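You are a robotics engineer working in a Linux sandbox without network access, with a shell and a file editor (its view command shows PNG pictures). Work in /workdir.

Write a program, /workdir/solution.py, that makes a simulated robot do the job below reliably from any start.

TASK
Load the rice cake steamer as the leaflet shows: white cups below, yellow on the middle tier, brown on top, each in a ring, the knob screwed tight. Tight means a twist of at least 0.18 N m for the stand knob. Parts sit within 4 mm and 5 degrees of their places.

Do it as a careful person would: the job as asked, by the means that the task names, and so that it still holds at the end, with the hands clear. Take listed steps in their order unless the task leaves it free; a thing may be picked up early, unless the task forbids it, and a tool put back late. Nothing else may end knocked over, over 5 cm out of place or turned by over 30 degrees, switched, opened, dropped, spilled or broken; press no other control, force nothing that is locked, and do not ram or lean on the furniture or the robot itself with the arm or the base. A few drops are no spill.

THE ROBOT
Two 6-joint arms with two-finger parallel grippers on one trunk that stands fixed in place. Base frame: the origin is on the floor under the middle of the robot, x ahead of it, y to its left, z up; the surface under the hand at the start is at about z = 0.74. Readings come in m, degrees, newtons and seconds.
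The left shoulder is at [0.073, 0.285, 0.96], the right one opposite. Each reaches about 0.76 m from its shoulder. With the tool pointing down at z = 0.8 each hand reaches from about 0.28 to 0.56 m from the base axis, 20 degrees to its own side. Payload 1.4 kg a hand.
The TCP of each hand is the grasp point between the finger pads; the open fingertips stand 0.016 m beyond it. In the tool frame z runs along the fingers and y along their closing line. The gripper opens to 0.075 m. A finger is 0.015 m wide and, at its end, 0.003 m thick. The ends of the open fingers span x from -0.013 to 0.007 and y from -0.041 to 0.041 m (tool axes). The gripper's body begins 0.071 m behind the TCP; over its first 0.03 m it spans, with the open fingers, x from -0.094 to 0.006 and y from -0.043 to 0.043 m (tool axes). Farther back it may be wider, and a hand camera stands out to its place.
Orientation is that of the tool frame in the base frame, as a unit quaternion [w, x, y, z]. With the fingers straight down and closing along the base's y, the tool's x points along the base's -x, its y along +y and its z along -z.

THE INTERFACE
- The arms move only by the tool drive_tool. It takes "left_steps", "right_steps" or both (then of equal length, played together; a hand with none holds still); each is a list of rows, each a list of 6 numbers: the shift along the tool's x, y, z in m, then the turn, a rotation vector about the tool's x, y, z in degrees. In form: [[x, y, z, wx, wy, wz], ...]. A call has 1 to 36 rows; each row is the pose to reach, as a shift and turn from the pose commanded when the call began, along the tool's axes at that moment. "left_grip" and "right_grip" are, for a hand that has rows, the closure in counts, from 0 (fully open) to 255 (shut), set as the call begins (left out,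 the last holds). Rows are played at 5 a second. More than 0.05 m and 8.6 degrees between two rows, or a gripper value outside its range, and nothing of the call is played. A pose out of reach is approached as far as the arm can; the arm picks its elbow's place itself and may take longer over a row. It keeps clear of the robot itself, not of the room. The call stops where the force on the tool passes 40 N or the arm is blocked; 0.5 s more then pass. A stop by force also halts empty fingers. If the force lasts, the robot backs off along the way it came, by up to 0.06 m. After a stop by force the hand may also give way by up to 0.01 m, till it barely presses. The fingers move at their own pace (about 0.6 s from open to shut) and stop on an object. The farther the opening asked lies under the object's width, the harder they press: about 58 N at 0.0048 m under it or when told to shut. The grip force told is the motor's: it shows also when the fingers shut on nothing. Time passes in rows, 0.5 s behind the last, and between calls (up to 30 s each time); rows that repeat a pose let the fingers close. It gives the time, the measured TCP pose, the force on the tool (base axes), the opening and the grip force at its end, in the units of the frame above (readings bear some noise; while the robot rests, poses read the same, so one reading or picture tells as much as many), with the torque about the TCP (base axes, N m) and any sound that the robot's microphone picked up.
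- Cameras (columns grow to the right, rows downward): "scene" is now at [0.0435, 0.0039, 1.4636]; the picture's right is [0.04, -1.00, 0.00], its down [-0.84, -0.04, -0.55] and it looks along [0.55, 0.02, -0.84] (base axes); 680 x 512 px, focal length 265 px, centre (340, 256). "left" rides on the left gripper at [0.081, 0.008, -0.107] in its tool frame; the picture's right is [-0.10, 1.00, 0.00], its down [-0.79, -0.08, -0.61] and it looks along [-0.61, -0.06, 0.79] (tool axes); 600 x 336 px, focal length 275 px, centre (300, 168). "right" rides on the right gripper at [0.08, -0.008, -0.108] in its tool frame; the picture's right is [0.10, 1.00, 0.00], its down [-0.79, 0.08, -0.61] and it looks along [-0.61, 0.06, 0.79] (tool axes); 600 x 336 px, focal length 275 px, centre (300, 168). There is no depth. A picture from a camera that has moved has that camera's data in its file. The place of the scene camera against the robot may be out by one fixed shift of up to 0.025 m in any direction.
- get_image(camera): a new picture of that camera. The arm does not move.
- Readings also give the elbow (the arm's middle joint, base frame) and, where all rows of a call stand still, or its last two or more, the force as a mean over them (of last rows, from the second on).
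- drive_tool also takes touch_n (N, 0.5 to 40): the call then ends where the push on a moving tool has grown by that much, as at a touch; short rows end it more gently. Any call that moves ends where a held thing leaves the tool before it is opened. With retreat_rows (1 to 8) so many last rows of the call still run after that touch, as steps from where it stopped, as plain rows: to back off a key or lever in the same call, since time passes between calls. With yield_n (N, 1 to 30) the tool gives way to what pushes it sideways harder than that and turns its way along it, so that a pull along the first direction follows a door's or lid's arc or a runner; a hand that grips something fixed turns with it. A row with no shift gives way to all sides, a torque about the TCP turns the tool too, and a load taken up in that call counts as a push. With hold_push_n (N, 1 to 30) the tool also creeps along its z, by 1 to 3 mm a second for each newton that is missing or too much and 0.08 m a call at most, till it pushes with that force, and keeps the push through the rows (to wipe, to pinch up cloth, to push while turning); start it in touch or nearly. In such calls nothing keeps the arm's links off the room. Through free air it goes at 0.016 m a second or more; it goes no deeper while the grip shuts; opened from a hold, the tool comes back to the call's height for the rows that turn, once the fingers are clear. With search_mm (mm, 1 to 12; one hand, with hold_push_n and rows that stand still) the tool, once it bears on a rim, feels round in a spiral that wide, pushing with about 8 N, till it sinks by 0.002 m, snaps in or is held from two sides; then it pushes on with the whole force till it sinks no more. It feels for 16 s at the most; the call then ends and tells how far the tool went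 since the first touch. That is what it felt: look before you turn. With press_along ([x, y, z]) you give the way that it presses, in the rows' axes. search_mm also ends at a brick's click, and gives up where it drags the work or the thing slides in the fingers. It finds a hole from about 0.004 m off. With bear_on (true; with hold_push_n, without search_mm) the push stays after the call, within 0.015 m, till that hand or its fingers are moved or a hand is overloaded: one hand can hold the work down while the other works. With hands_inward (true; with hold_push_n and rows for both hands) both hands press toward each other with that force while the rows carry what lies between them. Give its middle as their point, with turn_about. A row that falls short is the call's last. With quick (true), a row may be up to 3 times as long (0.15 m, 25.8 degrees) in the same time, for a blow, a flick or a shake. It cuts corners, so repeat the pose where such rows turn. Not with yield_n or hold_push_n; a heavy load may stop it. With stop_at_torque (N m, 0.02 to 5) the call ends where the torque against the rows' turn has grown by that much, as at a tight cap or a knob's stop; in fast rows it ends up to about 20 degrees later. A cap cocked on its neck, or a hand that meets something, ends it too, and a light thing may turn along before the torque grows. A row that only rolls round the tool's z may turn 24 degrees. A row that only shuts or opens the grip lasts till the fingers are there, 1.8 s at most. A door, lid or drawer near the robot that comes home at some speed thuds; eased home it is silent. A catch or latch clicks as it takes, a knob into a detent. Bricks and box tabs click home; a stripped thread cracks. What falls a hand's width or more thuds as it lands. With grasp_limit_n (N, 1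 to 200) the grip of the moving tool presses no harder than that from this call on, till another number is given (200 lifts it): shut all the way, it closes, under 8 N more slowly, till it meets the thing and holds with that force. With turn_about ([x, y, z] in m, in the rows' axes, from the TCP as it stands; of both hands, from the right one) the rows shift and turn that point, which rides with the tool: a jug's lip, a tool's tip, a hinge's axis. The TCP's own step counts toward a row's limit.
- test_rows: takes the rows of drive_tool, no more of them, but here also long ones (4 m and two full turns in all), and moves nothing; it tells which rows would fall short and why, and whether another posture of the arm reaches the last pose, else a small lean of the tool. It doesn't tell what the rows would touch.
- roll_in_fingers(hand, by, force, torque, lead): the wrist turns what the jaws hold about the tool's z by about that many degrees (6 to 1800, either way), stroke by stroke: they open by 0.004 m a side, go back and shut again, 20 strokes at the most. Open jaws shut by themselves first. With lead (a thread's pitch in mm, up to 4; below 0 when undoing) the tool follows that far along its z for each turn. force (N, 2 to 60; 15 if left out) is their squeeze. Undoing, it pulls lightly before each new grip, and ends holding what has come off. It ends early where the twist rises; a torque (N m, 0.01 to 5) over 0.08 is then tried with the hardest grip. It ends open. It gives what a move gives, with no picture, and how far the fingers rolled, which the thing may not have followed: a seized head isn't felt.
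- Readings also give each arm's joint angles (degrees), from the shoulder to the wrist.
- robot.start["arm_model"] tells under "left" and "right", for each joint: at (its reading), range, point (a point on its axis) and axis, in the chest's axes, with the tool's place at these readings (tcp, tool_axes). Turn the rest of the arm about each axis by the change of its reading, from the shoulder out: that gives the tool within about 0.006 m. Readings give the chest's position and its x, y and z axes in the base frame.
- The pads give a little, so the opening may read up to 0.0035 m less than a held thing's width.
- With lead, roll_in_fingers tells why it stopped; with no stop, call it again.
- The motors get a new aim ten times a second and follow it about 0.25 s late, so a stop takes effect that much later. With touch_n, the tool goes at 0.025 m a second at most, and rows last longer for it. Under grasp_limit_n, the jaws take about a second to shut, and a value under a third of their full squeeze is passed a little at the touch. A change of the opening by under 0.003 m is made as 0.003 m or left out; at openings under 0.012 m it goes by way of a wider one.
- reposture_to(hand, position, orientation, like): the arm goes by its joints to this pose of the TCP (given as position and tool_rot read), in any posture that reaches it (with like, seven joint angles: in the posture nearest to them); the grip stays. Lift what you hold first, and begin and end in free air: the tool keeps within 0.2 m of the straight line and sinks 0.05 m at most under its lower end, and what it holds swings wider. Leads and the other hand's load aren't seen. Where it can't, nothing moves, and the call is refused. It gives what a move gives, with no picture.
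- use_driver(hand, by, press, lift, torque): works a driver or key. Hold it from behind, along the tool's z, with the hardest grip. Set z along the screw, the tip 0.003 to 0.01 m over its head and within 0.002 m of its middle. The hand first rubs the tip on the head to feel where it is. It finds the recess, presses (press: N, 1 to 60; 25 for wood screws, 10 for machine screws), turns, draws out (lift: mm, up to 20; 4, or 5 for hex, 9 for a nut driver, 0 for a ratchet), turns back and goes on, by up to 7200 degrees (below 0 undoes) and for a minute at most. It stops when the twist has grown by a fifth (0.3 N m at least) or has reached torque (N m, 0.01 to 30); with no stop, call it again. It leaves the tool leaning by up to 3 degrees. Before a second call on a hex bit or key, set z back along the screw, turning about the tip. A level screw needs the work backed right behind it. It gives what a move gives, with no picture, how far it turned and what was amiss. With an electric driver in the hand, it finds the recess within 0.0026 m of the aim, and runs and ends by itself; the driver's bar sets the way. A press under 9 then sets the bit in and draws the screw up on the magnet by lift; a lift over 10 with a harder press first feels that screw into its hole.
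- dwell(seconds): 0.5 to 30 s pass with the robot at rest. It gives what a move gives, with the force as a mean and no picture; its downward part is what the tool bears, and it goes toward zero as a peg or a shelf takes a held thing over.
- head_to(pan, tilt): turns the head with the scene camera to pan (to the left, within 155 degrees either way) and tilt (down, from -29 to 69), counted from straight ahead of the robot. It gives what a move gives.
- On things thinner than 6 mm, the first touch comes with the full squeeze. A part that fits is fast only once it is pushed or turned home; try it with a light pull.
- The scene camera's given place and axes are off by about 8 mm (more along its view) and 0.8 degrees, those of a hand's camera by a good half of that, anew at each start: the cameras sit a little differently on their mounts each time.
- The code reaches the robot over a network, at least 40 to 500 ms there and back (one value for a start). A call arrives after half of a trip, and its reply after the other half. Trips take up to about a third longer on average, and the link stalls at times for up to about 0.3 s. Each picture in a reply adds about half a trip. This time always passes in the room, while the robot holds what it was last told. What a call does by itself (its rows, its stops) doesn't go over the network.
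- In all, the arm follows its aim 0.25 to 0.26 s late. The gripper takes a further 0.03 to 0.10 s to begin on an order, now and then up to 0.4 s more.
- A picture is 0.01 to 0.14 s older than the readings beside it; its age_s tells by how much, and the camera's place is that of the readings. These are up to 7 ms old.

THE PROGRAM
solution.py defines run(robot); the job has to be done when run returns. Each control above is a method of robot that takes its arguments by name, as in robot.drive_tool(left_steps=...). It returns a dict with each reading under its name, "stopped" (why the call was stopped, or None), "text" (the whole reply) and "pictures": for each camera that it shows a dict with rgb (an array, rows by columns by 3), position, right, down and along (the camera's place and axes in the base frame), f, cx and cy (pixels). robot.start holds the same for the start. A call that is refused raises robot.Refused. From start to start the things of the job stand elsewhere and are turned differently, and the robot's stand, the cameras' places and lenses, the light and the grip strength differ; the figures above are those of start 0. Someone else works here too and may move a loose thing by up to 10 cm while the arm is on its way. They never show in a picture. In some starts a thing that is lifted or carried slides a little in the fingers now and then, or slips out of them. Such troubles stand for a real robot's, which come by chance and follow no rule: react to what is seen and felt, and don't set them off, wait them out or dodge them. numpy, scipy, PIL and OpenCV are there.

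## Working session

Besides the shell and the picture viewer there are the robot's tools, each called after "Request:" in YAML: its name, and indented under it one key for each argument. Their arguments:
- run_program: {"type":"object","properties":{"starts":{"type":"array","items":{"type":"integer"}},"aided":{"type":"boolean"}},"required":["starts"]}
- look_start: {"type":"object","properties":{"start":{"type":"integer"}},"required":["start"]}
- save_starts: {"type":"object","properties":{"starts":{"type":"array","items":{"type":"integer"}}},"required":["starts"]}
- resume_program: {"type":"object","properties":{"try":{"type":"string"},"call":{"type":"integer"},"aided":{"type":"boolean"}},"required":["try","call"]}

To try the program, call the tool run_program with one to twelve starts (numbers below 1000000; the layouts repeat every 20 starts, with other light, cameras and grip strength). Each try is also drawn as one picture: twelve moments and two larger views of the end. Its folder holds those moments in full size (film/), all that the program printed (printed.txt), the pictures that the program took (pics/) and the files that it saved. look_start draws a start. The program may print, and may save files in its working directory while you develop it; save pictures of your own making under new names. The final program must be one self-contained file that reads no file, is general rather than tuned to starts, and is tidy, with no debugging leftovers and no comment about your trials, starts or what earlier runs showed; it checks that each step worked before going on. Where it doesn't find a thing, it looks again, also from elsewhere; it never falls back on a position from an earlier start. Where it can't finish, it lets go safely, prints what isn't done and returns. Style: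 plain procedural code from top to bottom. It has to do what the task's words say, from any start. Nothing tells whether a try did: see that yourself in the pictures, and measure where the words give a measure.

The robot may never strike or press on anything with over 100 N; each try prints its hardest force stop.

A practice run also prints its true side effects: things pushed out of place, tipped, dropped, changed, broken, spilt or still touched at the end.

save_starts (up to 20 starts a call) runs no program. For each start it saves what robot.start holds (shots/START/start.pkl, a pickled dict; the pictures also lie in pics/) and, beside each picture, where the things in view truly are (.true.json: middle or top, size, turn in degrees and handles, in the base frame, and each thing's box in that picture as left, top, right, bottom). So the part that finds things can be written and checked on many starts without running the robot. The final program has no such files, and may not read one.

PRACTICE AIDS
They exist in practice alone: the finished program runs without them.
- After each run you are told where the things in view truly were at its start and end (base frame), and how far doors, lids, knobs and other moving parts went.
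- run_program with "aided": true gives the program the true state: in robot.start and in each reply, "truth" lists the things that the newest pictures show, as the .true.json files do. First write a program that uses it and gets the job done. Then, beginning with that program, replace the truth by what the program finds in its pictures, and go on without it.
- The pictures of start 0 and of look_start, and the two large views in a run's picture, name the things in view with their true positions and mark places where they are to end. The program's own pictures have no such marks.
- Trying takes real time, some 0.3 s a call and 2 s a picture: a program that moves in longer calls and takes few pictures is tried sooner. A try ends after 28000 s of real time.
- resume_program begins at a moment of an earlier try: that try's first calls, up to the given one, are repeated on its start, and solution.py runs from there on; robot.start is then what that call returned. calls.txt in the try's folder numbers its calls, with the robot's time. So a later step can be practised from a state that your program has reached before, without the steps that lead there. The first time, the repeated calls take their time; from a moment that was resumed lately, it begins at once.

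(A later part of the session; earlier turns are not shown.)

```bash
cd /workdir; ls; wc -l parts/*.py; cat parts/00_head.py parts/10_kin.py parts/20_cam.py parts/25_rims.py parts/30_space.py
```

```text
build.sh
dev
parts
pics
runs
shots
solution.py
start0
tmp
    71 parts/00_head.py
   117 parts/10_kin.py
   194 parts/20_cam.py
   137 parts/25_rims.py
   176 parts/30_space.py
   243 parts/40_move.py
   177 parts/50_calib.py
   308 parts/55_find.py
   130 parts/60_plan.py
   358 parts/70_cups.py
    96 parts/75_tiers.py
   104 parts/80_knob.py
    32 parts/90_run.py
  2143 total
"""Load the rice cake steamer: white cups, tier, yellow cups, tier, brown cups, knob.

Lengths are in metres and angles in degrees. A pose is [x, y, z, heading, tilt, side]:
at zero angles the fingers point down and the hand's camera is on the robot's side.
"""
import cv2
import numpy as np
from scipy import ndimage
from scipy.optimize import least_squares, minimize
from scipy.spatial.transform import Rotation

# The robot.
HANDS = ("left", "right")
SHOULDER = {"left": np.array([0.06, 0.3, 0.96]), "right": np.array([0.06, -0.3, 0.96])}
UPPER_ARM, FOREARM, WRIST_LINK = 0.264, np.array([0.245, 0.0, 0.06]), 0.074
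WRIST_TO_TCP = np.array([0.044, 0.0, 0.1664])
JOINT_LOW = np.array([-140.0, -85.0, 29.0, -86.0, -85.0, -116.0])
JOINT_HIGH = np.array([140.0, 115.0, 170.0, 86.0, 85.0, 116.0])
JOINT_LAG = np.array([[-0.42, -1.55, -0.95, -0.75, -0.75, -0.65], [0.42, 1.2, 0.63, 0.65, 0.75, 0.7]])
JOINT_SOFTNESS = np.array([0.72, 0.85, 0.85, 4.6, 4.6, 4.6])
JOINT_GIVE = np.array([0.5, 0.06, 0.02, 0.06, 0.14, 0.1])
STRAIGHT_ELBOW, FULL_OPENING = 13.8, 0.075
PARK = {"left": np.array([0.09, 0.51, 0.99, 80.0, 0.0, 0.0]),
        "right": np.array([0.25, -0.37, 0.99, -10.0, 0.0, 0.0])}
WORKPLACE = {"left": np.array([0.4, 0.15]), "right": np.array([0.4, -0.15])}
POLAR_SCALE = np.array([1, 0.007, 1, 0.002, 0.002, 0.002])
DOWN = np.diag([-1.0, 1.0, -1.0])
UP = np.array([0.0, 0.0, 1.0])

# The parts. A plate's heights count from its upper face.
TABLE_Z, MAT_Z = 0.74, 0.75
PLATE_R, PLATE_THICK, STAND_PLATE_H, TIER_PITCH = 0.0825, 0.003, 0.021, 0.042
SLEEVE_R, SLEEVE_H, POST_R, POST_TOP = 0.011, 0.039, 0.004, 0.909
RING_AT, RING_H = 0.052, 0.005
CUP_R, CUP_H, FOOT_R = 0.024, 0.028, 0.0188
KNOB_R, KNOB_H, HUB_R, KNOB_LEAD_IN, THREAD_PITCH = 0.015, 0.025, 0.0105, 0.0075, 0.00125
HOLES = np.array([[r * np.cos(np.radians(a + 90 * k)), r * np.sin(np.radians(a + 90 * k)), 0.0]
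                  for k in range(4)
                  for r, a in ((0.030, 0), (0.044, 0), (0.058, 0), (0.070, 8), (0.070, -8))])
# Outlines: the rim's radius and half width, the side's two ends (radius, depth) and the side's weight.
OUTLINES = {"cup": (0.0232, 0.0008, (0.0221, 0.007), (0.0193, 0.025), 0.6),
            "knob": (0.01235, 0.0, (0.0145, 0.004), (0.0145, 0.016), 1.15)}
KNOB_DEPTHS = np.linspace(0, KNOB_H, 14)
KNOB_RADII = np.interp(KNOB_DEPTHS, [0, 0.003, 0.016, 0.02], [0.01235, 0.0147, 0.0147, HUB_R])
COLOURS = ("white", "yellow", "brown")
# The batters' tints, log(red / green) and log(green / blue), from pale with glare to full.
TINTS = np.linspace([[0.0, 0.04], [0.12, 0.45], [0.27, 0.14]], [[0.12, 0.15], [0.26, 1.2], [0.57, 0.66]], 6)
HEIGHTS = {"cup": CUP_H, "knob": KNOB_H, "tier": PLATE_THICK}
RADII = {"cup": (CUP_R, FOOT_R), "knob": (KNOB_R, HUB_R), "tier": (PLATE_R, PLATE_R)}
WIDTHS = {"cup": 0.046, "knob": 0.028, "tier": 0.02}
WEIGHTS = {"cup": 0.4, "knob": 0.2, "tier": 3.0}
SURE, FAIR, FAINT = 0.46, 0.38, 0.27
LEANING, FALLEN, UPTURNED, SIDE_ON = 12, 45, 135, 0.18

# Gripping.
GRIP_POINT, HOVER = np.array([-0.004, 0.0, 0.0]), 0.045
TILTS, HEADINGS = np.arange(-30, 41, 5.0), np.arange(-135, 136, 7.5)
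OPENINGS = {"cup": 0.068, "knob": 0.052, "tier": 0.046}
GRIP_HEIGHTS = {"cup": 0.0, "knob": -0.007, "tier": 0.031}
GRIP_FORCES, GRIP_STIFFNESS = {"cup": 20, "knob": 40, "tier": 200}, 12000
# Where to feel for the post: most of all along the hand's heading, the way in which its camera judges worst.
PROBES = 0.0028 * np.array([[0, 0, 0], [0, 0, 0], [1, 0, 0], [-1, 0, 0], [0.3, 1, 0], [0.3, -1, 0], [2, 0, 0], [-2, 0, 0]])

# The knob's last twist (N m, as read with the joints' friction in it) and the push that keeps the stand from spinning (N).
TWIST_AIM, TWIST_ENOUGH, TWIST_PRESS = 0.44, 0.33, 20

# The grid on which the table is mapped.
GRID = 0.002
GRID_X, GRID_Y = np.arange(0.12, 0.9, GRID), np.arange(-0.6, 0.86, GRID)


# ---------------------------------------------------------------- geometry

def turn(axis, angle):
    """Rotations about the x, y or z axis (0, 1, 2)."""
    c, s = np.cos(np.radians(angle)), np.sin(np.radians(angle))
    R = np.zeros(np.shape(angle) + (3, 3))
    i, j = (axis + 1) % 3, (axis + 2) % 3
    R[..., axis, axis] = 1
    R[..., i, i] = R[..., j, j] = c
    R[..., j, i], R[..., i, j] = s, -s
    return R


def from_rotvec(w):
    return cv2.Rodrigues(np.radians(np.asarray(w, float)))[0]


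def to_rotvec(R):
    return Rotation.from_matrix(R).as_rotvec(degrees=True)


def wrap(angle, period=360.0):
    return (angle + period / 2) % period - period / 2


def bearing(v):
    return np.degrees(np.arctan2(v[..., 1], v[..., 0]))


def lean(R):
    """The angle between a thing's own axis and the vertical."""
    return float(np.degrees(np.arccos(np.clip(R[2, 2], -1, 1))))


def flat_distance(a, b):
    return float(np.hypot(a[0] - b[0], a[1] - b[1]))


def axes_of(pose):
    return turn(2, pose[..., 3]) @ turn(1, -pose[..., 4]) @ turn(0, pose[..., 5]) @ DOWN


def pose_of(p, R):
    M = R @ DOWN
    angles = np.stack([np.arctan2(M[..., 1, 0], M[..., 0, 0]), np.arcsin(np.clip(M[..., 2, 0], -1, 1)),
                       np.arctan2(M[..., 2, 1], M[..., 2, 2])], -1)
    return np.concatenate([np.broadcast_to(p, angles.shape), np.degrees(angles)], -1)


def raised(pose, height):
    return pose + np.array([0, 0, height, 0, 0, 0])


def forward(hand, q):
    """The TCP's place and axes at the joint angles q."""
    swing, upper = turn(2, q[..., 0]), turn(1, q[..., 1])
    fore, link = turn(1, q[..., 1] + q[..., 2] - 90), turn(1, q[..., 1] + q[..., 2] + q[..., 3] - 180)
    wrist = np.array([0.02, 0, 0]) + upper @ (UP * UPPER_ARM) + fore @ FOREARM - link @ (UP * WRIST_LINK)
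    R = swing @ link @ turn(0, q[..., 4]) @ turn(2, q[..., 5]) @ DOWN
    return SHOULDER[hand] + (swing @ wrist[..., None])[..., 0] + R @ WRIST_TO_TCP, R


def inverse(hand, p, R):
    """The joint angles for a place and axes; out of reach, the elbow comes out straight."""
    wrist = p - R @ WRIST_TO_TCP - SHOULDER[hand]
    swing = bearing(wrist)
    M = turn(2, -swing) @ R @ DOWN
    pitch = np.arctan2(M[..., 0, 2], M[..., 2, 2])
    r = np.hypot(wrist[..., 0], wrist[..., 1]) - 0.02 + WRIST_LINK * np.sin(pitch)
    z = wrist[..., 2] + WRIST_LINK * np.cos(pitch)
    fore = np.linalg.norm(FOREARM)
    bend = np.arccos(np.clip((r * r + z * z - UPPER_ARM ** 2 - fore ** 2) / (2 * UPPER_ARM * fore), -1, 1))
    shoulder = np.arctan2(r, z) - np.arctan2(fore * np.sin(bend), UPPER_ARM + fore * np.cos(bend))
    elbow = bend + np.arctan2(FOREARM[2], FOREARM[0])
    return np.degrees(np.stack([np.radians(swing), shoulder, elbow, pitch + np.pi - shoulder - elbow,
                                -np.arcsin(np.clip(M[..., 1, 2], -1, 1)),
                                np.arctan2(M[..., 1, 0], M[..., 1, 1])], -1))


def joint_error(errors, q):
    """How far the links stand from what the motors read: fixed offsets and sag under gravity."""
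    sag = np.zeros(np.shape(q))
    sag[..., 1] = errors[6] * (np.sin(np.radians(q[..., 1])) - 0.3)
    sag[..., 3] = errors[7] * np.sin(np.radians(q[..., 1] + q[..., 2] + q[..., 3]))
    return errors[:6] + sag


def real_forward(hand, errors, q):
    """As forward, with the joints' errors and the tilt and shift of the arm's foot."""
    p, R = forward(hand, q + joint_error(errors, q))
    foot = from_rotvec([*errors[8:10], 0])
    return SHOULDER[hand] + errors[10:13] + (p - SHOULDER[hand]) @ foot.T, foot @ R


def true_place(arm, q=None):
    return real_forward(arm["hand"], arm["errors"], arm["q"] if q is None else q)


def true_pose(arm):
    return pose_of(*true_place(arm))


def joints_for(arm, pose):
    """The joint angles that bring the real hand to a pose."""
    hand, errors = arm["hand"], arm["errors"]
    foot = from_rotvec([*errors[8:10], 0])
    q = inverse(hand, SHOULDER[hand] + (pose[..., :3] - SHOULDER[hand] - errors[10:13]) @ foot, foot.T @ axes_of(pose))
    return q - joint_error(errors, q - joint_error(errors, q))


def joint_room(arm, poses):
    """For each pose, the least distance of any joint from its limits, at the motors or at the links."""
    motors, links = [np.minimum(q - JOINT_LOW, JOINT_HIGH - q).min(-1)
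                     for q in (joints_for(arm, poses), inverse(arm["hand"], poses[..., :3], axes_of(poses)))]
    return np.minimum(motors, links + 2)


# ---------------------------------------------------------------- pictures

def make_view(picture):
    u, _, vt = np.linalg.svd(np.array([picture["right"], picture["down"], picture["along"]], float).T)
    return {"rgb": picture["rgb"].astype(np.float32), "p": np.array(picture["position"], float), "R": u @ vt,
            "f": picture["f"], "c": np.array([picture["cx"] - 0.5, picture["cy"] - 0.5])}


def project(view, points):
    q = (np.asarray(points) - view["p"]) @ view["R"]
    return view["f"] * q[..., :2] / np.maximum(q[..., 2:], 1e-3) + view["c"]


def in_picture(view, points, margin):
    pixels = project(view, points)
    return ((pixels > margin) & (pixels < np.array(view["rgb"].shape[1::-1]) - margin)).all(-1)


def onto_plane(view, pixels, point, normal=UP):
    d = (np.asarray(pixels, float) - view["c"]) / view["f"]
    d = np.concatenate([d, np.ones(d.shape[:-1] + (1,))], -1) @ view["R"].T
    return view["p"] + d * (np.dot(point - view["p"], normal) / (d @ normal))[..., None]


def sample(image, pixels):
    """The image at sub-pixel places (rows, columns, 2); zero outside it."""
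    pixels = pixels.astype(np.float32)
    return cv2.remap(image, pixels[..., 0], pixels[..., 1], cv2.INTER_LINEAR, borderValue=0)


def warmth(rgb):
    """Red against blue: below zero on the mat, near zero on steel, above it on wood and batter."""
    return np.log((rgb[..., 0] + 6) / (rgb[..., 2] + 6))


def disc(radius):
    return cv2.getStructuringElement(cv2.MORPH_ELLIPSE, (2 * radius + 1, 2 * radius + 1))


def dark_spots(view, p, R, half):
    """Spots the size of a steam hole on the plane (p, R): their places on it and their pixels."""
    step = 0.0006
    g = np.arange(-half, half, step)
    X, Y = np.meshgrid(g, g)
    grey = sample(view["rgb"].mean(2) + 4, project(view, p + X[..., None] * R[:, 0] + Y[..., None] * R[:, 1]))
    inside = cv2.erode((grey > 0).astype(np.uint8), disc(7), borderValue=0) > 0
    soft = cv2.GaussianBlur(grey, (0, 0), 1.2)
    dip = cv2.GaussianBlur(1 - soft / np.maximum(cv2.morphologyEx(soft, cv2.MORPH_CLOSE, disc(8)), 1), (0, 0), 2)
    peaks = (dip == cv2.dilate(dip, disc(5))) & (dip > 0.08) & inside
    yy, xx = np.mgrid[-9:10, -9:10]
    rr = np.hypot(xx, yy)
    around = (rr > 7) & (rr < 9.5)
    slope = np.linalg.pinv(np.c_[np.ones(around.sum()), xx[around], yy[around]])
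    spots = []
    for y, x in np.argwhere(peaks[9:-9, 9:-9]) + 9:
        patch = soft[y - 9:y + 10, x - 9:x + 10]
        k = slope @ patch[around]
        dark = 1 - patch / np.maximum(k[0] + k[1] * xx + k[2] * yy, 1)
        depth = dark[rr < 2.5].mean()
        if depth > 0.1 and np.percentile(dark[around], 92) < 0.5 * depth:
            weight = np.clip(dark - 0.4 * depth, 0, 0.5 * depth) * (rr < 7.5)
            spots.append(np.array([g[x], g[y]]) + step * np.array([(weight * xx).sum(), (weight * yy).sum()]) / weight.sum())
    spots = np.array(spots).reshape(-1, 2)
    return spots, project(view, p + spots @ R[:, :2].T)


def pixel_slopes(view, p, R, points):
    """The pixels of a thing's points, and how they change with its shift and turn (radians)."""
    arms = points @ R.T
    q = (arms + p - view["p"]) @ view["R"]
    D = np.zeros((len(points), 2, 3))
    D[:, 0, 0] = D[:, 1, 1] = 1
    D[:, :, 2] = -q[:, :2] / q[:, 2:]
    D = (D * (view["f"] / q[:, 2])[:, None, None]) @ view["R"].T
    return view["f"] * q[:, :2] / q[:, 2:] + view["c"], np.concatenate([D, np.cross(arms[:, None, :], D)], 2)


def belief_rows(p, R, belief):
    """Least-squares rows that hold a thing near the place and axis that it is believed to have."""
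    axis, spread, tilt = R[:, 2], np.broadcast_to(belief["spread"], 3), np.radians(belief["tilt"])
    rows = np.zeros((6, 6))
    rows[:3, :3] = np.diag(1 / spread)
    rows[3:, 3:] = (np.eye(3) - np.outer(axis, axis)) / tilt + np.outer(axis, axis)
    return rows, np.r_[(belief["p"] - p) / spread, np.cross(axis, belief["R"][:, 2]) / tilt]


def fit_holes(view, spots, pairs, p, R, belief):
    """The plate's pose, and its covariance, from pairs {hole: spot}."""
    noise = 0.2
    for step in range(6):
        pixels, slopes = pixel_slopes(view, p, R, HOLES[list(pairs)])
        miss = (spots[list(pairs.values())] - pixels) / noise
        weight = 1 / np.sqrt(1 + (miss ** 2).sum(1) / 4 * (step > 2))
        rows, rest = belief_rows(p, R, belief)
        A = np.vstack([(slopes * weight[:, None, None]).reshape(-1, 6) / noise, rows])
        cov = np.linalg.inv(A.T @ A)
        change = cov @ A.T @ np.r_[(miss * weight[:, None]).ravel(), rest]
        p, R = p + change[:3], from_rotvec(np.degrees(change[3:])) @ R
    return p, R, cov


def grow_match(view, spots, pairs, p, R, belief):
    """Add holes to a match, those first whose pixels are best foretold."""
    for _ in range(8):
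        p, R, cov = fit_holes(view, spots, pairs, p, R, belief)
        pixels, slopes = pixel_slopes(view, p, R, HOLES)
        doubt = slopes @ cov @ slopes.transpose(0, 2, 1) + 0.09 * np.eye(2)
        miss = spots[None] - pixels[:, None]
        far = np.einsum("hsi,hij,hsj->hs", miss, np.linalg.inv(doubt), miss)
        fitting = [h for h in np.argsort(np.linalg.det(doubt)) if far[h].min() < 12]
        fresh = [h for h in fitting if h not in pairs][:max(2, len(pairs) // 2)]
        grown = {h: int(far[h].argmin()) for h in fitting if h in pairs or h in fresh}
        if grown == pairs:
            break
        pairs = grown
        if len(pairs) < 3:
            break
    return pairs, p, R, cov


def find_plate(view, p, R=np.eye(3), reach=0.05, spread=0.03, tilt=5.0, least=7):
    """The pose of a plate within reach of p, from the pattern of its steam holes, or None."""
    belief = {"p": p, "R": R, "spread": spread, "tilt": tilt}
    places, spots = dark_spots(view, p, R, 0.08 + reach)
    if len(places) < least:
        return None
    at, holes = places @ [1, 1j], HOLES[:, :2] @ [1, 1j]
    guesses = []
    for h, k in ((0, 1), (1, 2), (0, 2), (2, 3), (2, 4), (3, 4), (0, 5)):
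        scale = (at[None] - at[:, None]) / (holes[k] - holes[h])
        middle = at[:, None] - scale * holes[h]
        for a, b in np.argwhere((abs(abs(scale) - 1) < 0.06 + tilt / 20) & (abs(middle) < reach)):
            miss = abs(middle[a, b] + scale[a, b] * holes[:, None] - at[None]).min(1)
< truncated lines 346-454 >
....float32), 2)
    slant = side * a * (lower - upper) - n * (last - first)
    wall = edge_marks(view, c + side * a * upper - n * first + down * slant, slant, 0, soft)[0].mean(1)
    return rim + np.clip(weight - width[:, 0], 0, 0.35) * (wall - rim)


def whole_parts(view, centres, axes, soft, spokes):
    """Marks and lengths along all that is in sight of a cup's rim, its foot and its two sides."""
    c, n, a, b = rim_frames(view, centres, axes)
    away, share = (n * c).sum(0), (np.arange(spokes, dtype=np.float32) + 0.5) / spokes
    limb = np.arccos(np.clip((away * (CUP_R - FOOT_R) / CUP_H - CUP_R) / ((b * c).sum(0) + 1e-6), -1, 1))
    parts = []
    for radius, depth, hidden in ((CUP_R - 0.0004, 0, limb * (away > 0)), (FOOT_R, CUP_H, limb * (away < CUP_H))):
        angle = hidden + 2 * (np.pi - hidden) * share
        parts.append(edge_marks(view, c - depth * n + radius * (np.cos(angle) * b + np.sin(angle) * a),
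                                radius * 2 * (np.pi - hidden) * (np.cos(angle) * a - np.sin(angle) * b), 0, soft))
    for side in (-1, 1):
        out = np.cos(limb) * b + side * np.sin(limb) * a
        slant = out * (FOOT_R - CUP_R + 0.001) - n * CUP_H
        parts.append(edge_marks(view, c + out * (CUP_R - 0.001) + share * slant, 1.5 * slant * np.sin(limb), 0, soft))
    return np.array(parts).transpose(1, 0, 2, 3)


def whole_knob(view, centres, axes, soft, spokes):
    """How well the picture shows the knob's silhouette, and its flat top or its hub and bore, whichever is in sight."""
    c, n, a, b = rim_frames(view, centres - KNOB_H / 2 * axes, axes)
    sight, angle = c / np.linalg.norm(c, axis=0), np.linspace(0, 2 * np.pi, 2 * spokes, endpoint=False, dtype=np.float32)
    away, along, cos, sin, reach = (n * sight).sum(0), np.cross(sight, a, axis=0), np.cos(angle), np.sin(angle), 0
    for radius, depth in zip(KNOB_RADII.tolist(), KNOB_DEPTHS.tolist()):
        thin, offset = np.maximum(radius * abs(away), 0.0012), (KNOB_H / 2 - depth) * (n * along).sum(0)
        square, half = (cos / radius) ** 2 + (sin / thin) ** 2, offset * sin / thin ** 2
        root = half ** 2 - square * ((offset / thin) ** 2 - 1)
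        reach = np.maximum(reach, (root > 0) * (half + np.sqrt(abs(root))) / square)
    outline = c + reach * (cos * a + sin * along)
    silhouette = edge_marks(view, outline, np.roll(outline, 1, 2) - np.roll(outline, -1, 2), 0, soft)[0].mean(1)
    end = [edge_marks(view, c - np.sign(away) * KNOB_H / 2 * n + radius * (cos * a + sin * b), cos * b - sin * a, 0, soft)[0].mean(1)
           for radius in (np.where(away > 0, HUB_R, KNOB_RADII[0]), POST_R)]
    return silhouette + 0.3 * abs(away[:, 0]) * (end[0] + np.sign(away[:, 0]) * end[1] - silhouette)


def whole_marks(view, kind, centres, axes, soft=False, spokes=24):
    """How well the picture shows the whole outline of a cup or the knob in each of these poses."""
    if kind == "knob":
        return whole_knob(view, centres, axes, soft, spokes)
    marks, lengths = whole_parts(view, centres, axes, soft, spokes)
    return np.minimum((marks * lengths).sum((0, 2)) / lengths.sum((0, 2)), marks[0].mean(1) + 0.08)


def part_marks(view, cup):
    """How well the picture shows a cup's rim, its foot and each of its sides."""
    return whole_parts(view, cup["p"][None], cup["R"][None, :, 2], False, 24)[0].mean((1, 2))


def axes_along(axis):
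    """The axes of a thing that leans so that its own vertical is this axis."""
    pivot = np.cross(UP, axis)
    return from_rotvec(pivot / (np.linalg.norm(pivot) + 1e-12) * np.degrees(np.arccos(np.clip(axis[2], -1, 1))))


def facing(view, centres, axes):
    """How squarely things turn their tops to the camera: 1 from straight above, 0 from the side."""
    sight = view["p"] - centres
    return (sight * axes).sum(-1) / np.linalg.norm(sight, axis=-1)


def shows_batter(view, p, R, least=SIDE_ON):
    """Whether a cup in this pose stands, and lets the camera look into it."""
    return lean(R) <= FALLEN and facing(view, p, R[:, 2]) > least


def fit_outline(view, kind, p, R, spread, tilt, whole=False):
    """The pose of a cup or the knob near a believed one that best fits the picture, with its mark."""
    rng, scale = np.random.default_rng(0), np.r_[np.broadcast_to(spread, 3), [np.radians(tilt)] * 2]
    marks = whole_marks if whole or lean(R) > FALLEN or kind == "cup" and not shows_batter(view, p, R) else outline_marks

    def poses(x):
        axes = R[:, 2] + (x * scale)[:, 3:] @ R[:, :2].T
        return p + (x * scale)[:, :3], axes / np.linalg.norm(axes, axis=1)[:, None]

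    x = rng.normal(size=(3000, 5)) * rng.choice([0.3, 1.0], (3000, 1))
    for step in range(22):
        soft = step < 3 and np.linalg.norm(p - view["p"]) < 0.5
        doubt = 0.012 * np.log1p(6 * x ** 2).sum(1) + 0.05 * np.maximum(abs(x) - 2.5, 0).sum(1)
        x = x[np.argsort(doubt - marks(view, kind, *poses(x), soft))[:80 - 3 * step]]
        a, b, c = x[rng.integers(len(x), size=(3, 350))]
        x = np.vstack([x, a + rng.uniform(0.1, 0.7, (350, 1)) * (b - c) + 0.2 * 0.85 ** step * rng.normal(size=a.shape)])
    centres, axes = poses(x[:1])
    return {"kind": kind, "p": centres[0], "R": axes_along(axes[0]), "mark": marks(view, kind, centres, axes)[0]}


# ---------------------------------------------------------------- free space

def hand_points(hand, opening):
    """Points on the surface of the fingers, gripper and camera, in tool axes."""
    half, points = opening / 2, []
    for z in np.linspace(0.016, -0.056, 10):
        back = np.interp(z, [-0.06, -0.02, 0, 0.016], [-0.075, -0.033, -0.019, -0.011])
        thick = np.interp(z, [-0.06, -0.045, -0.012, 0.016], [0.024, 0.021, 0.007, 0.003])
        points += [(x, s * (half + thick), z) for s in (-1, 1) for x in np.linspace(back, 0.007, int((0.007 - back) / 0.01) + 2)]
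        points += [(x, s * half, z) for s in (-1, 1) for x in (back, 0.007)]
    for z, wide, step in ((-0.062, max(half + 0.024, 0.05), 0.01), (-0.08, 0.05, 0.02), (-0.1, 0.05, 0.02)):
        xs, ys = np.linspace(-0.094, 0.007, int(0.1 / step) + 1), np.linspace(-wide, wide, int(0.1 / step) + 1)
        points += [(x, y, z) for x in xs for y in ys if z > -0.07 or x in xs[[0, -1]] or abs(y) == wide]
    points += [(-0.044 + 0.032 * np.cos(a), 0.032 * np.sin(a), z)
               for a in np.linspace(0, 2 * np.pi, 10, endpoint=False) for z in (-0.125, -0.15)]
    side = 0.008 if hand == "left" else -0.008
    cube = np.stack(np.meshgrid(*[[-0.017, 0, 0.017]] * 3), -1).reshape(-1, 3) @ turn(1, -37.6).T
    bracket = [(x, side * x / 0.08 + y, -0.115 - 0.2 * (0.08 - x)) for x in np.arange(-0.01, 0.08, 0.012) for y in (-0.007, 0.007)]
    return np.vstack([points, cube + [0.088, side, -0.116], bracket])


def circle(radius, z, count):
    a = np.linspace(0, 2 * np.pi, count, endpoint=False)
    return np.c_[radius * np.cos(a), radius * np.sin(a), np.full(count, z)]


def body_points(arm, opening=None):
    """The hand's points and those of what it holds."""
    points = hand_points(arm["hand"], arm["opening"] if opening is None else opening)
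    held = arm["held"]
    if held is None:
        return points
    (upper, lower), height = RADII[held["kind"]], HEIGHTS[held["kind"]]
    shape = np.vstack([circle(r, -height, int(r * 450)) for r in np.linspace(0.006, PLATE_R, 7)] if held["kind"] == "tier"
                      else [circle(upper, 0, 12), circle(lower, -height, 12)])
    return np.vstack([points, held["p"] + shape @ held["R"].T])


def ring_place(job, ring):
    return job["top"]["p"] + job["top"]["R"] @ turn(2, 45 + 90 * ring) @ [RING_AT, 0, 0]


def from_front(job, points):
    """How far points lie behind the mat's front edge, which is close to the table's."""
    way, edge = job["front"]
    return ((points[..., 0] + 1j * points[..., 1]) / way).real - edge


def middle_of(thing):
    return thing["p"] - HEIGHTS[thing["kind"]] / 2 * thing["R"][:, 2]


def obstacles(job, skip=None):
    """What stands on the table, as upright cylinders (x, y, radius, top)."""
    plate = job["top"]["p"]
    found = [(*plate[:2], PLATE_R, plate[2] + RING_H), (*plate[:2], SLEEVE_R, plate[2] + SLEEVE_H),
             (*plate[:2], POST_R, POST_TOP)]
    found += [(*ring_place(job, ring)[:2], CUP_R, plate[2] + CUP_H) for ring in job["filled"]]
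    for thing in job["things"]:
        (x, y, z), slope = middle_of(thing), np.sin(np.radians(lean(thing["R"])))
        radius, top = RADII[thing["kind"]][0], z + abs(thing["p"][2] - z)
        if thing["kind"] == "tier":
            found.append((x, y, radius, top + RING_H + slope * (0.025 if thing is skip else radius)))
        if thing is not skip:
            found.append((x, y, SLEEVE_R, top + SLEEVE_H) if thing["kind"] == "tier" else (x, y, radius + 0.004 * slope, top + radius * slope))
    return np.array(found + job["clutter"])


def clearance(job, arm, poses, points, cylinders):
    """For each pose, the least gap between the given points (or the wrist's motor) and the room."""
    R = axes_of(poses)
    q = inverse(arm["hand"], poses[:, :3], R)
    link = turn(2, q[:, 0]) @ turn(1, q[:, 1] + q[:, 2] + q[:, 3] - 180)
    motor = np.array([(x, y, z) for x in (0.04, 0.06, 0.085) for y, z in ((-0.03, 0), (-0.02, -0.025), (0, -0.033), (0.02, -0.025), (0.03, 0))])
    cloud = np.concatenate([points @ R.transpose(0, 2, 1),
                            motor @ link.transpose(0, 2, 1) - (R @ WRIST_TO_TCP)[:, None]], 1) + poses[:, None, :3]
    x, y, z = cloud.astype(np.float32).transpose(2, 0, 1)
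    back = job["back"][np.clip((y - GRID_Y[0]) / GRID, 0, len(GRID_Y) - 1).astype(int)]
    gap = np.minimum.reduce([z - MAT_Z + 0.006, np.maximum(x - 0.17, z - 0.865), y - job["wall"],
                             0.866 * (back - x) + 0.5 * (z - TABLE_Z)]).min(1)
    for cx, cy, radius, top in cylinders:
        near = np.hypot(poses[:, 0] - cx, poses[:, 1] - cy) < radius + 0.22
        near &= z.min(1) < top + 0.04
        if near.any():
            out, over = np.hypot(x[near] - cx, y[near] - cy) - radius, z[near] - top
            apart = np.where((out > 0) & (over > 0), np.hypot(out, over), np.maximum(out, over))
            gap[near] = np.minimum(gap[near], apart.min(1))
    return np.minimum(gap, 0.04)


def to_polar(hand, pose):
    offset = pose[:3] - SHOULDER[hand]
    return np.array([np.hypot(*offset[:2]), bearing(offset), pose[2], wrap(pose[3] - bearing(offset)), pose[4], pose[5]])


def from_polar(hand, polar):
    r, a = polar[..., 0], np.radians(polar[..., 1])
    return np.stack([SHOULDER[hand][0] + r * np.cos(a), SHOULDER[hand][1] + r * np.sin(a), polar[..., 2],
                     polar[..., 1] + polar[..., 3], polar[..., 4], polar[..., 5]], -1)


def leg_length(a, b):
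    """The way between two polar poses, with a turn of 7 degrees counted as 0.04 m."""
    d = b - a
    shift = np.linalg.norm([d[0], np.radians(d[1]) * max(a[0], b[0]), d[2]])
    return max(shift, np.linalg.norm([d[1] + d[3], d[4], d[5]]) * 0.04 / 7)


def grow_route(start, end, low, high, free_share, rng):
    """Grow two random trees, from the start and from the end, till they meet; give the corners between, or None."""
    trees = [([start], [None]), ([end], [None])]
    for step in range(700):
        nodes = trees[step % 2][0]
        target = rng.uniform(low, high)
        if rng.random() < 0.5:
            target = np.clip(nodes[rng.integers(len(nodes))] + rng.normal(size=6) * 0.04 / POLAR_SCALE * (rng.random(6) < 0.5), low, high)
        for joining, (nodes, parents) in enumerate((trees[step % 2], trees[1 - step % 2])):
            near = np.linalg.norm((nodes - target) * POLAR_SCALE, axis=1).argmin()
            share = free_share(nodes[near], target)
            if share < 0.1:
                break
            target = nodes[near] + (1 if share == 1 else 0.7 * share) * (target - nodes[near])
            nodes.append(target)
            parents.append(near)
            if joining and share == 1:
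                halves = [[len(nodes) - 1] for nodes, _ in trees]
                for half, (_, parents) in zip(halves, trees):
                    while half[-1]:
                        half.append(parents[half[-1]])
                return [trees[0][0][i] for i in halves[0][::-1]] + [trees[1][0][i] for i in halves[1][1:]]
    return None


def shorten(route, free_share, rng):
    """Drop corners from a route, and pull the others toward the line between their neighbours."""
    for _ in range(5):
        i = 0
        while i < len(route) - 2:
            reach = next((j for j in range(len(route) - 1, i + 1, -1) if free_share(route[i], route[j]) == 1), i + 1)
            route, i = route[:i + 1] + route[reach:], i + 1
        for i in list(range(1, len(route) - 1)) * 5:
            between = route[i - 1] + rng.uniform(0.2, 0.8) * (route[i + 1] - route[i - 1])
            corner = route[i] + rng.uniform(0.2, 1) * (between - route[i]) * (rng.random(6) < 0.5)
            if free_share(route[i - 1], corner) == free_share(corner, route[i + 1]) == 1:
                route[i] = corner
    return route


def plan_route(job, arm, goal):
    """The corners (polar poses) of a short route that keeps clear of everything, and a load well over the table; or None."""
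    hand, points, cylinders = arm["hand"], body_points(arm), obstacles(job)
    start, end = to_polar(hand, true_pose(arm)), to_polar(hand, goal)
    ends = from_polar(hand, np.array([start, end]))
    end_gaps, end_room = clearance(job, arm, ends, points, cylinders), joint_room(arm, ends)

    def free_share(a, b):
        poses = from_polar(hand, np.linspace(a, b, int(np.linalg.norm((b - a) * POLAR_SCALE) / 0.01) + 2)[1:])
        away = np.linalg.norm(poses[:, None, :3] - ends[:, :3], axis=2) + 0.001 * abs(wrap(poses[:, None, 3] - ends[:, 3]))
        needed = np.minimum((np.minimum(end_gaps - 0.002, 0.01) + 10 * margin * np.maximum(away - 0.03, 0)).min(1), margin)
        free = joint_room(arm, poses) > np.minimum((end_room - 0.5 + 20 * away).min(1), 1)
        if arm["held"] is not None:
            free &= from_front(job, poses) > np.minimum((from_front(job, ends) - 0.015 + 0.3 * np.minimum(away, 0.2)).min(1), inward)
        free &= clearance(job, arm, poses, points, cylinders) >= needed
        return 1 if free.all() else free.argmin() / len(free)

    slant = 15 * (arm["held"] is None)
    low = np.minimum(np.minimum(start, end) - [0.12, 20, 0.01, 45, slant, 0], [0.3, 180, 2, 180, 90, 90])
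    high = np.maximum(np.maximum(start, end) + [0.03, 20, 0.05, 45, slant, 0], [0, -180, 1.0, -180, -90, -90])
    rng = np.random.default_rng(int(arm["reply"]["time_s"] * 10))
    for margin, inward in ((0.022, 0.1), (0.015, 0.07), (0.015, 0.03), (0.009, -1)):
        route = [start, end] if free_share(start, end) == 1 else grow_route(start, end, np.maximum(low, [0.2] + [-180] * 5), high, free_share, rng)
        if route is not None:
            return shorten(route, free_share, rng)
    return None
```

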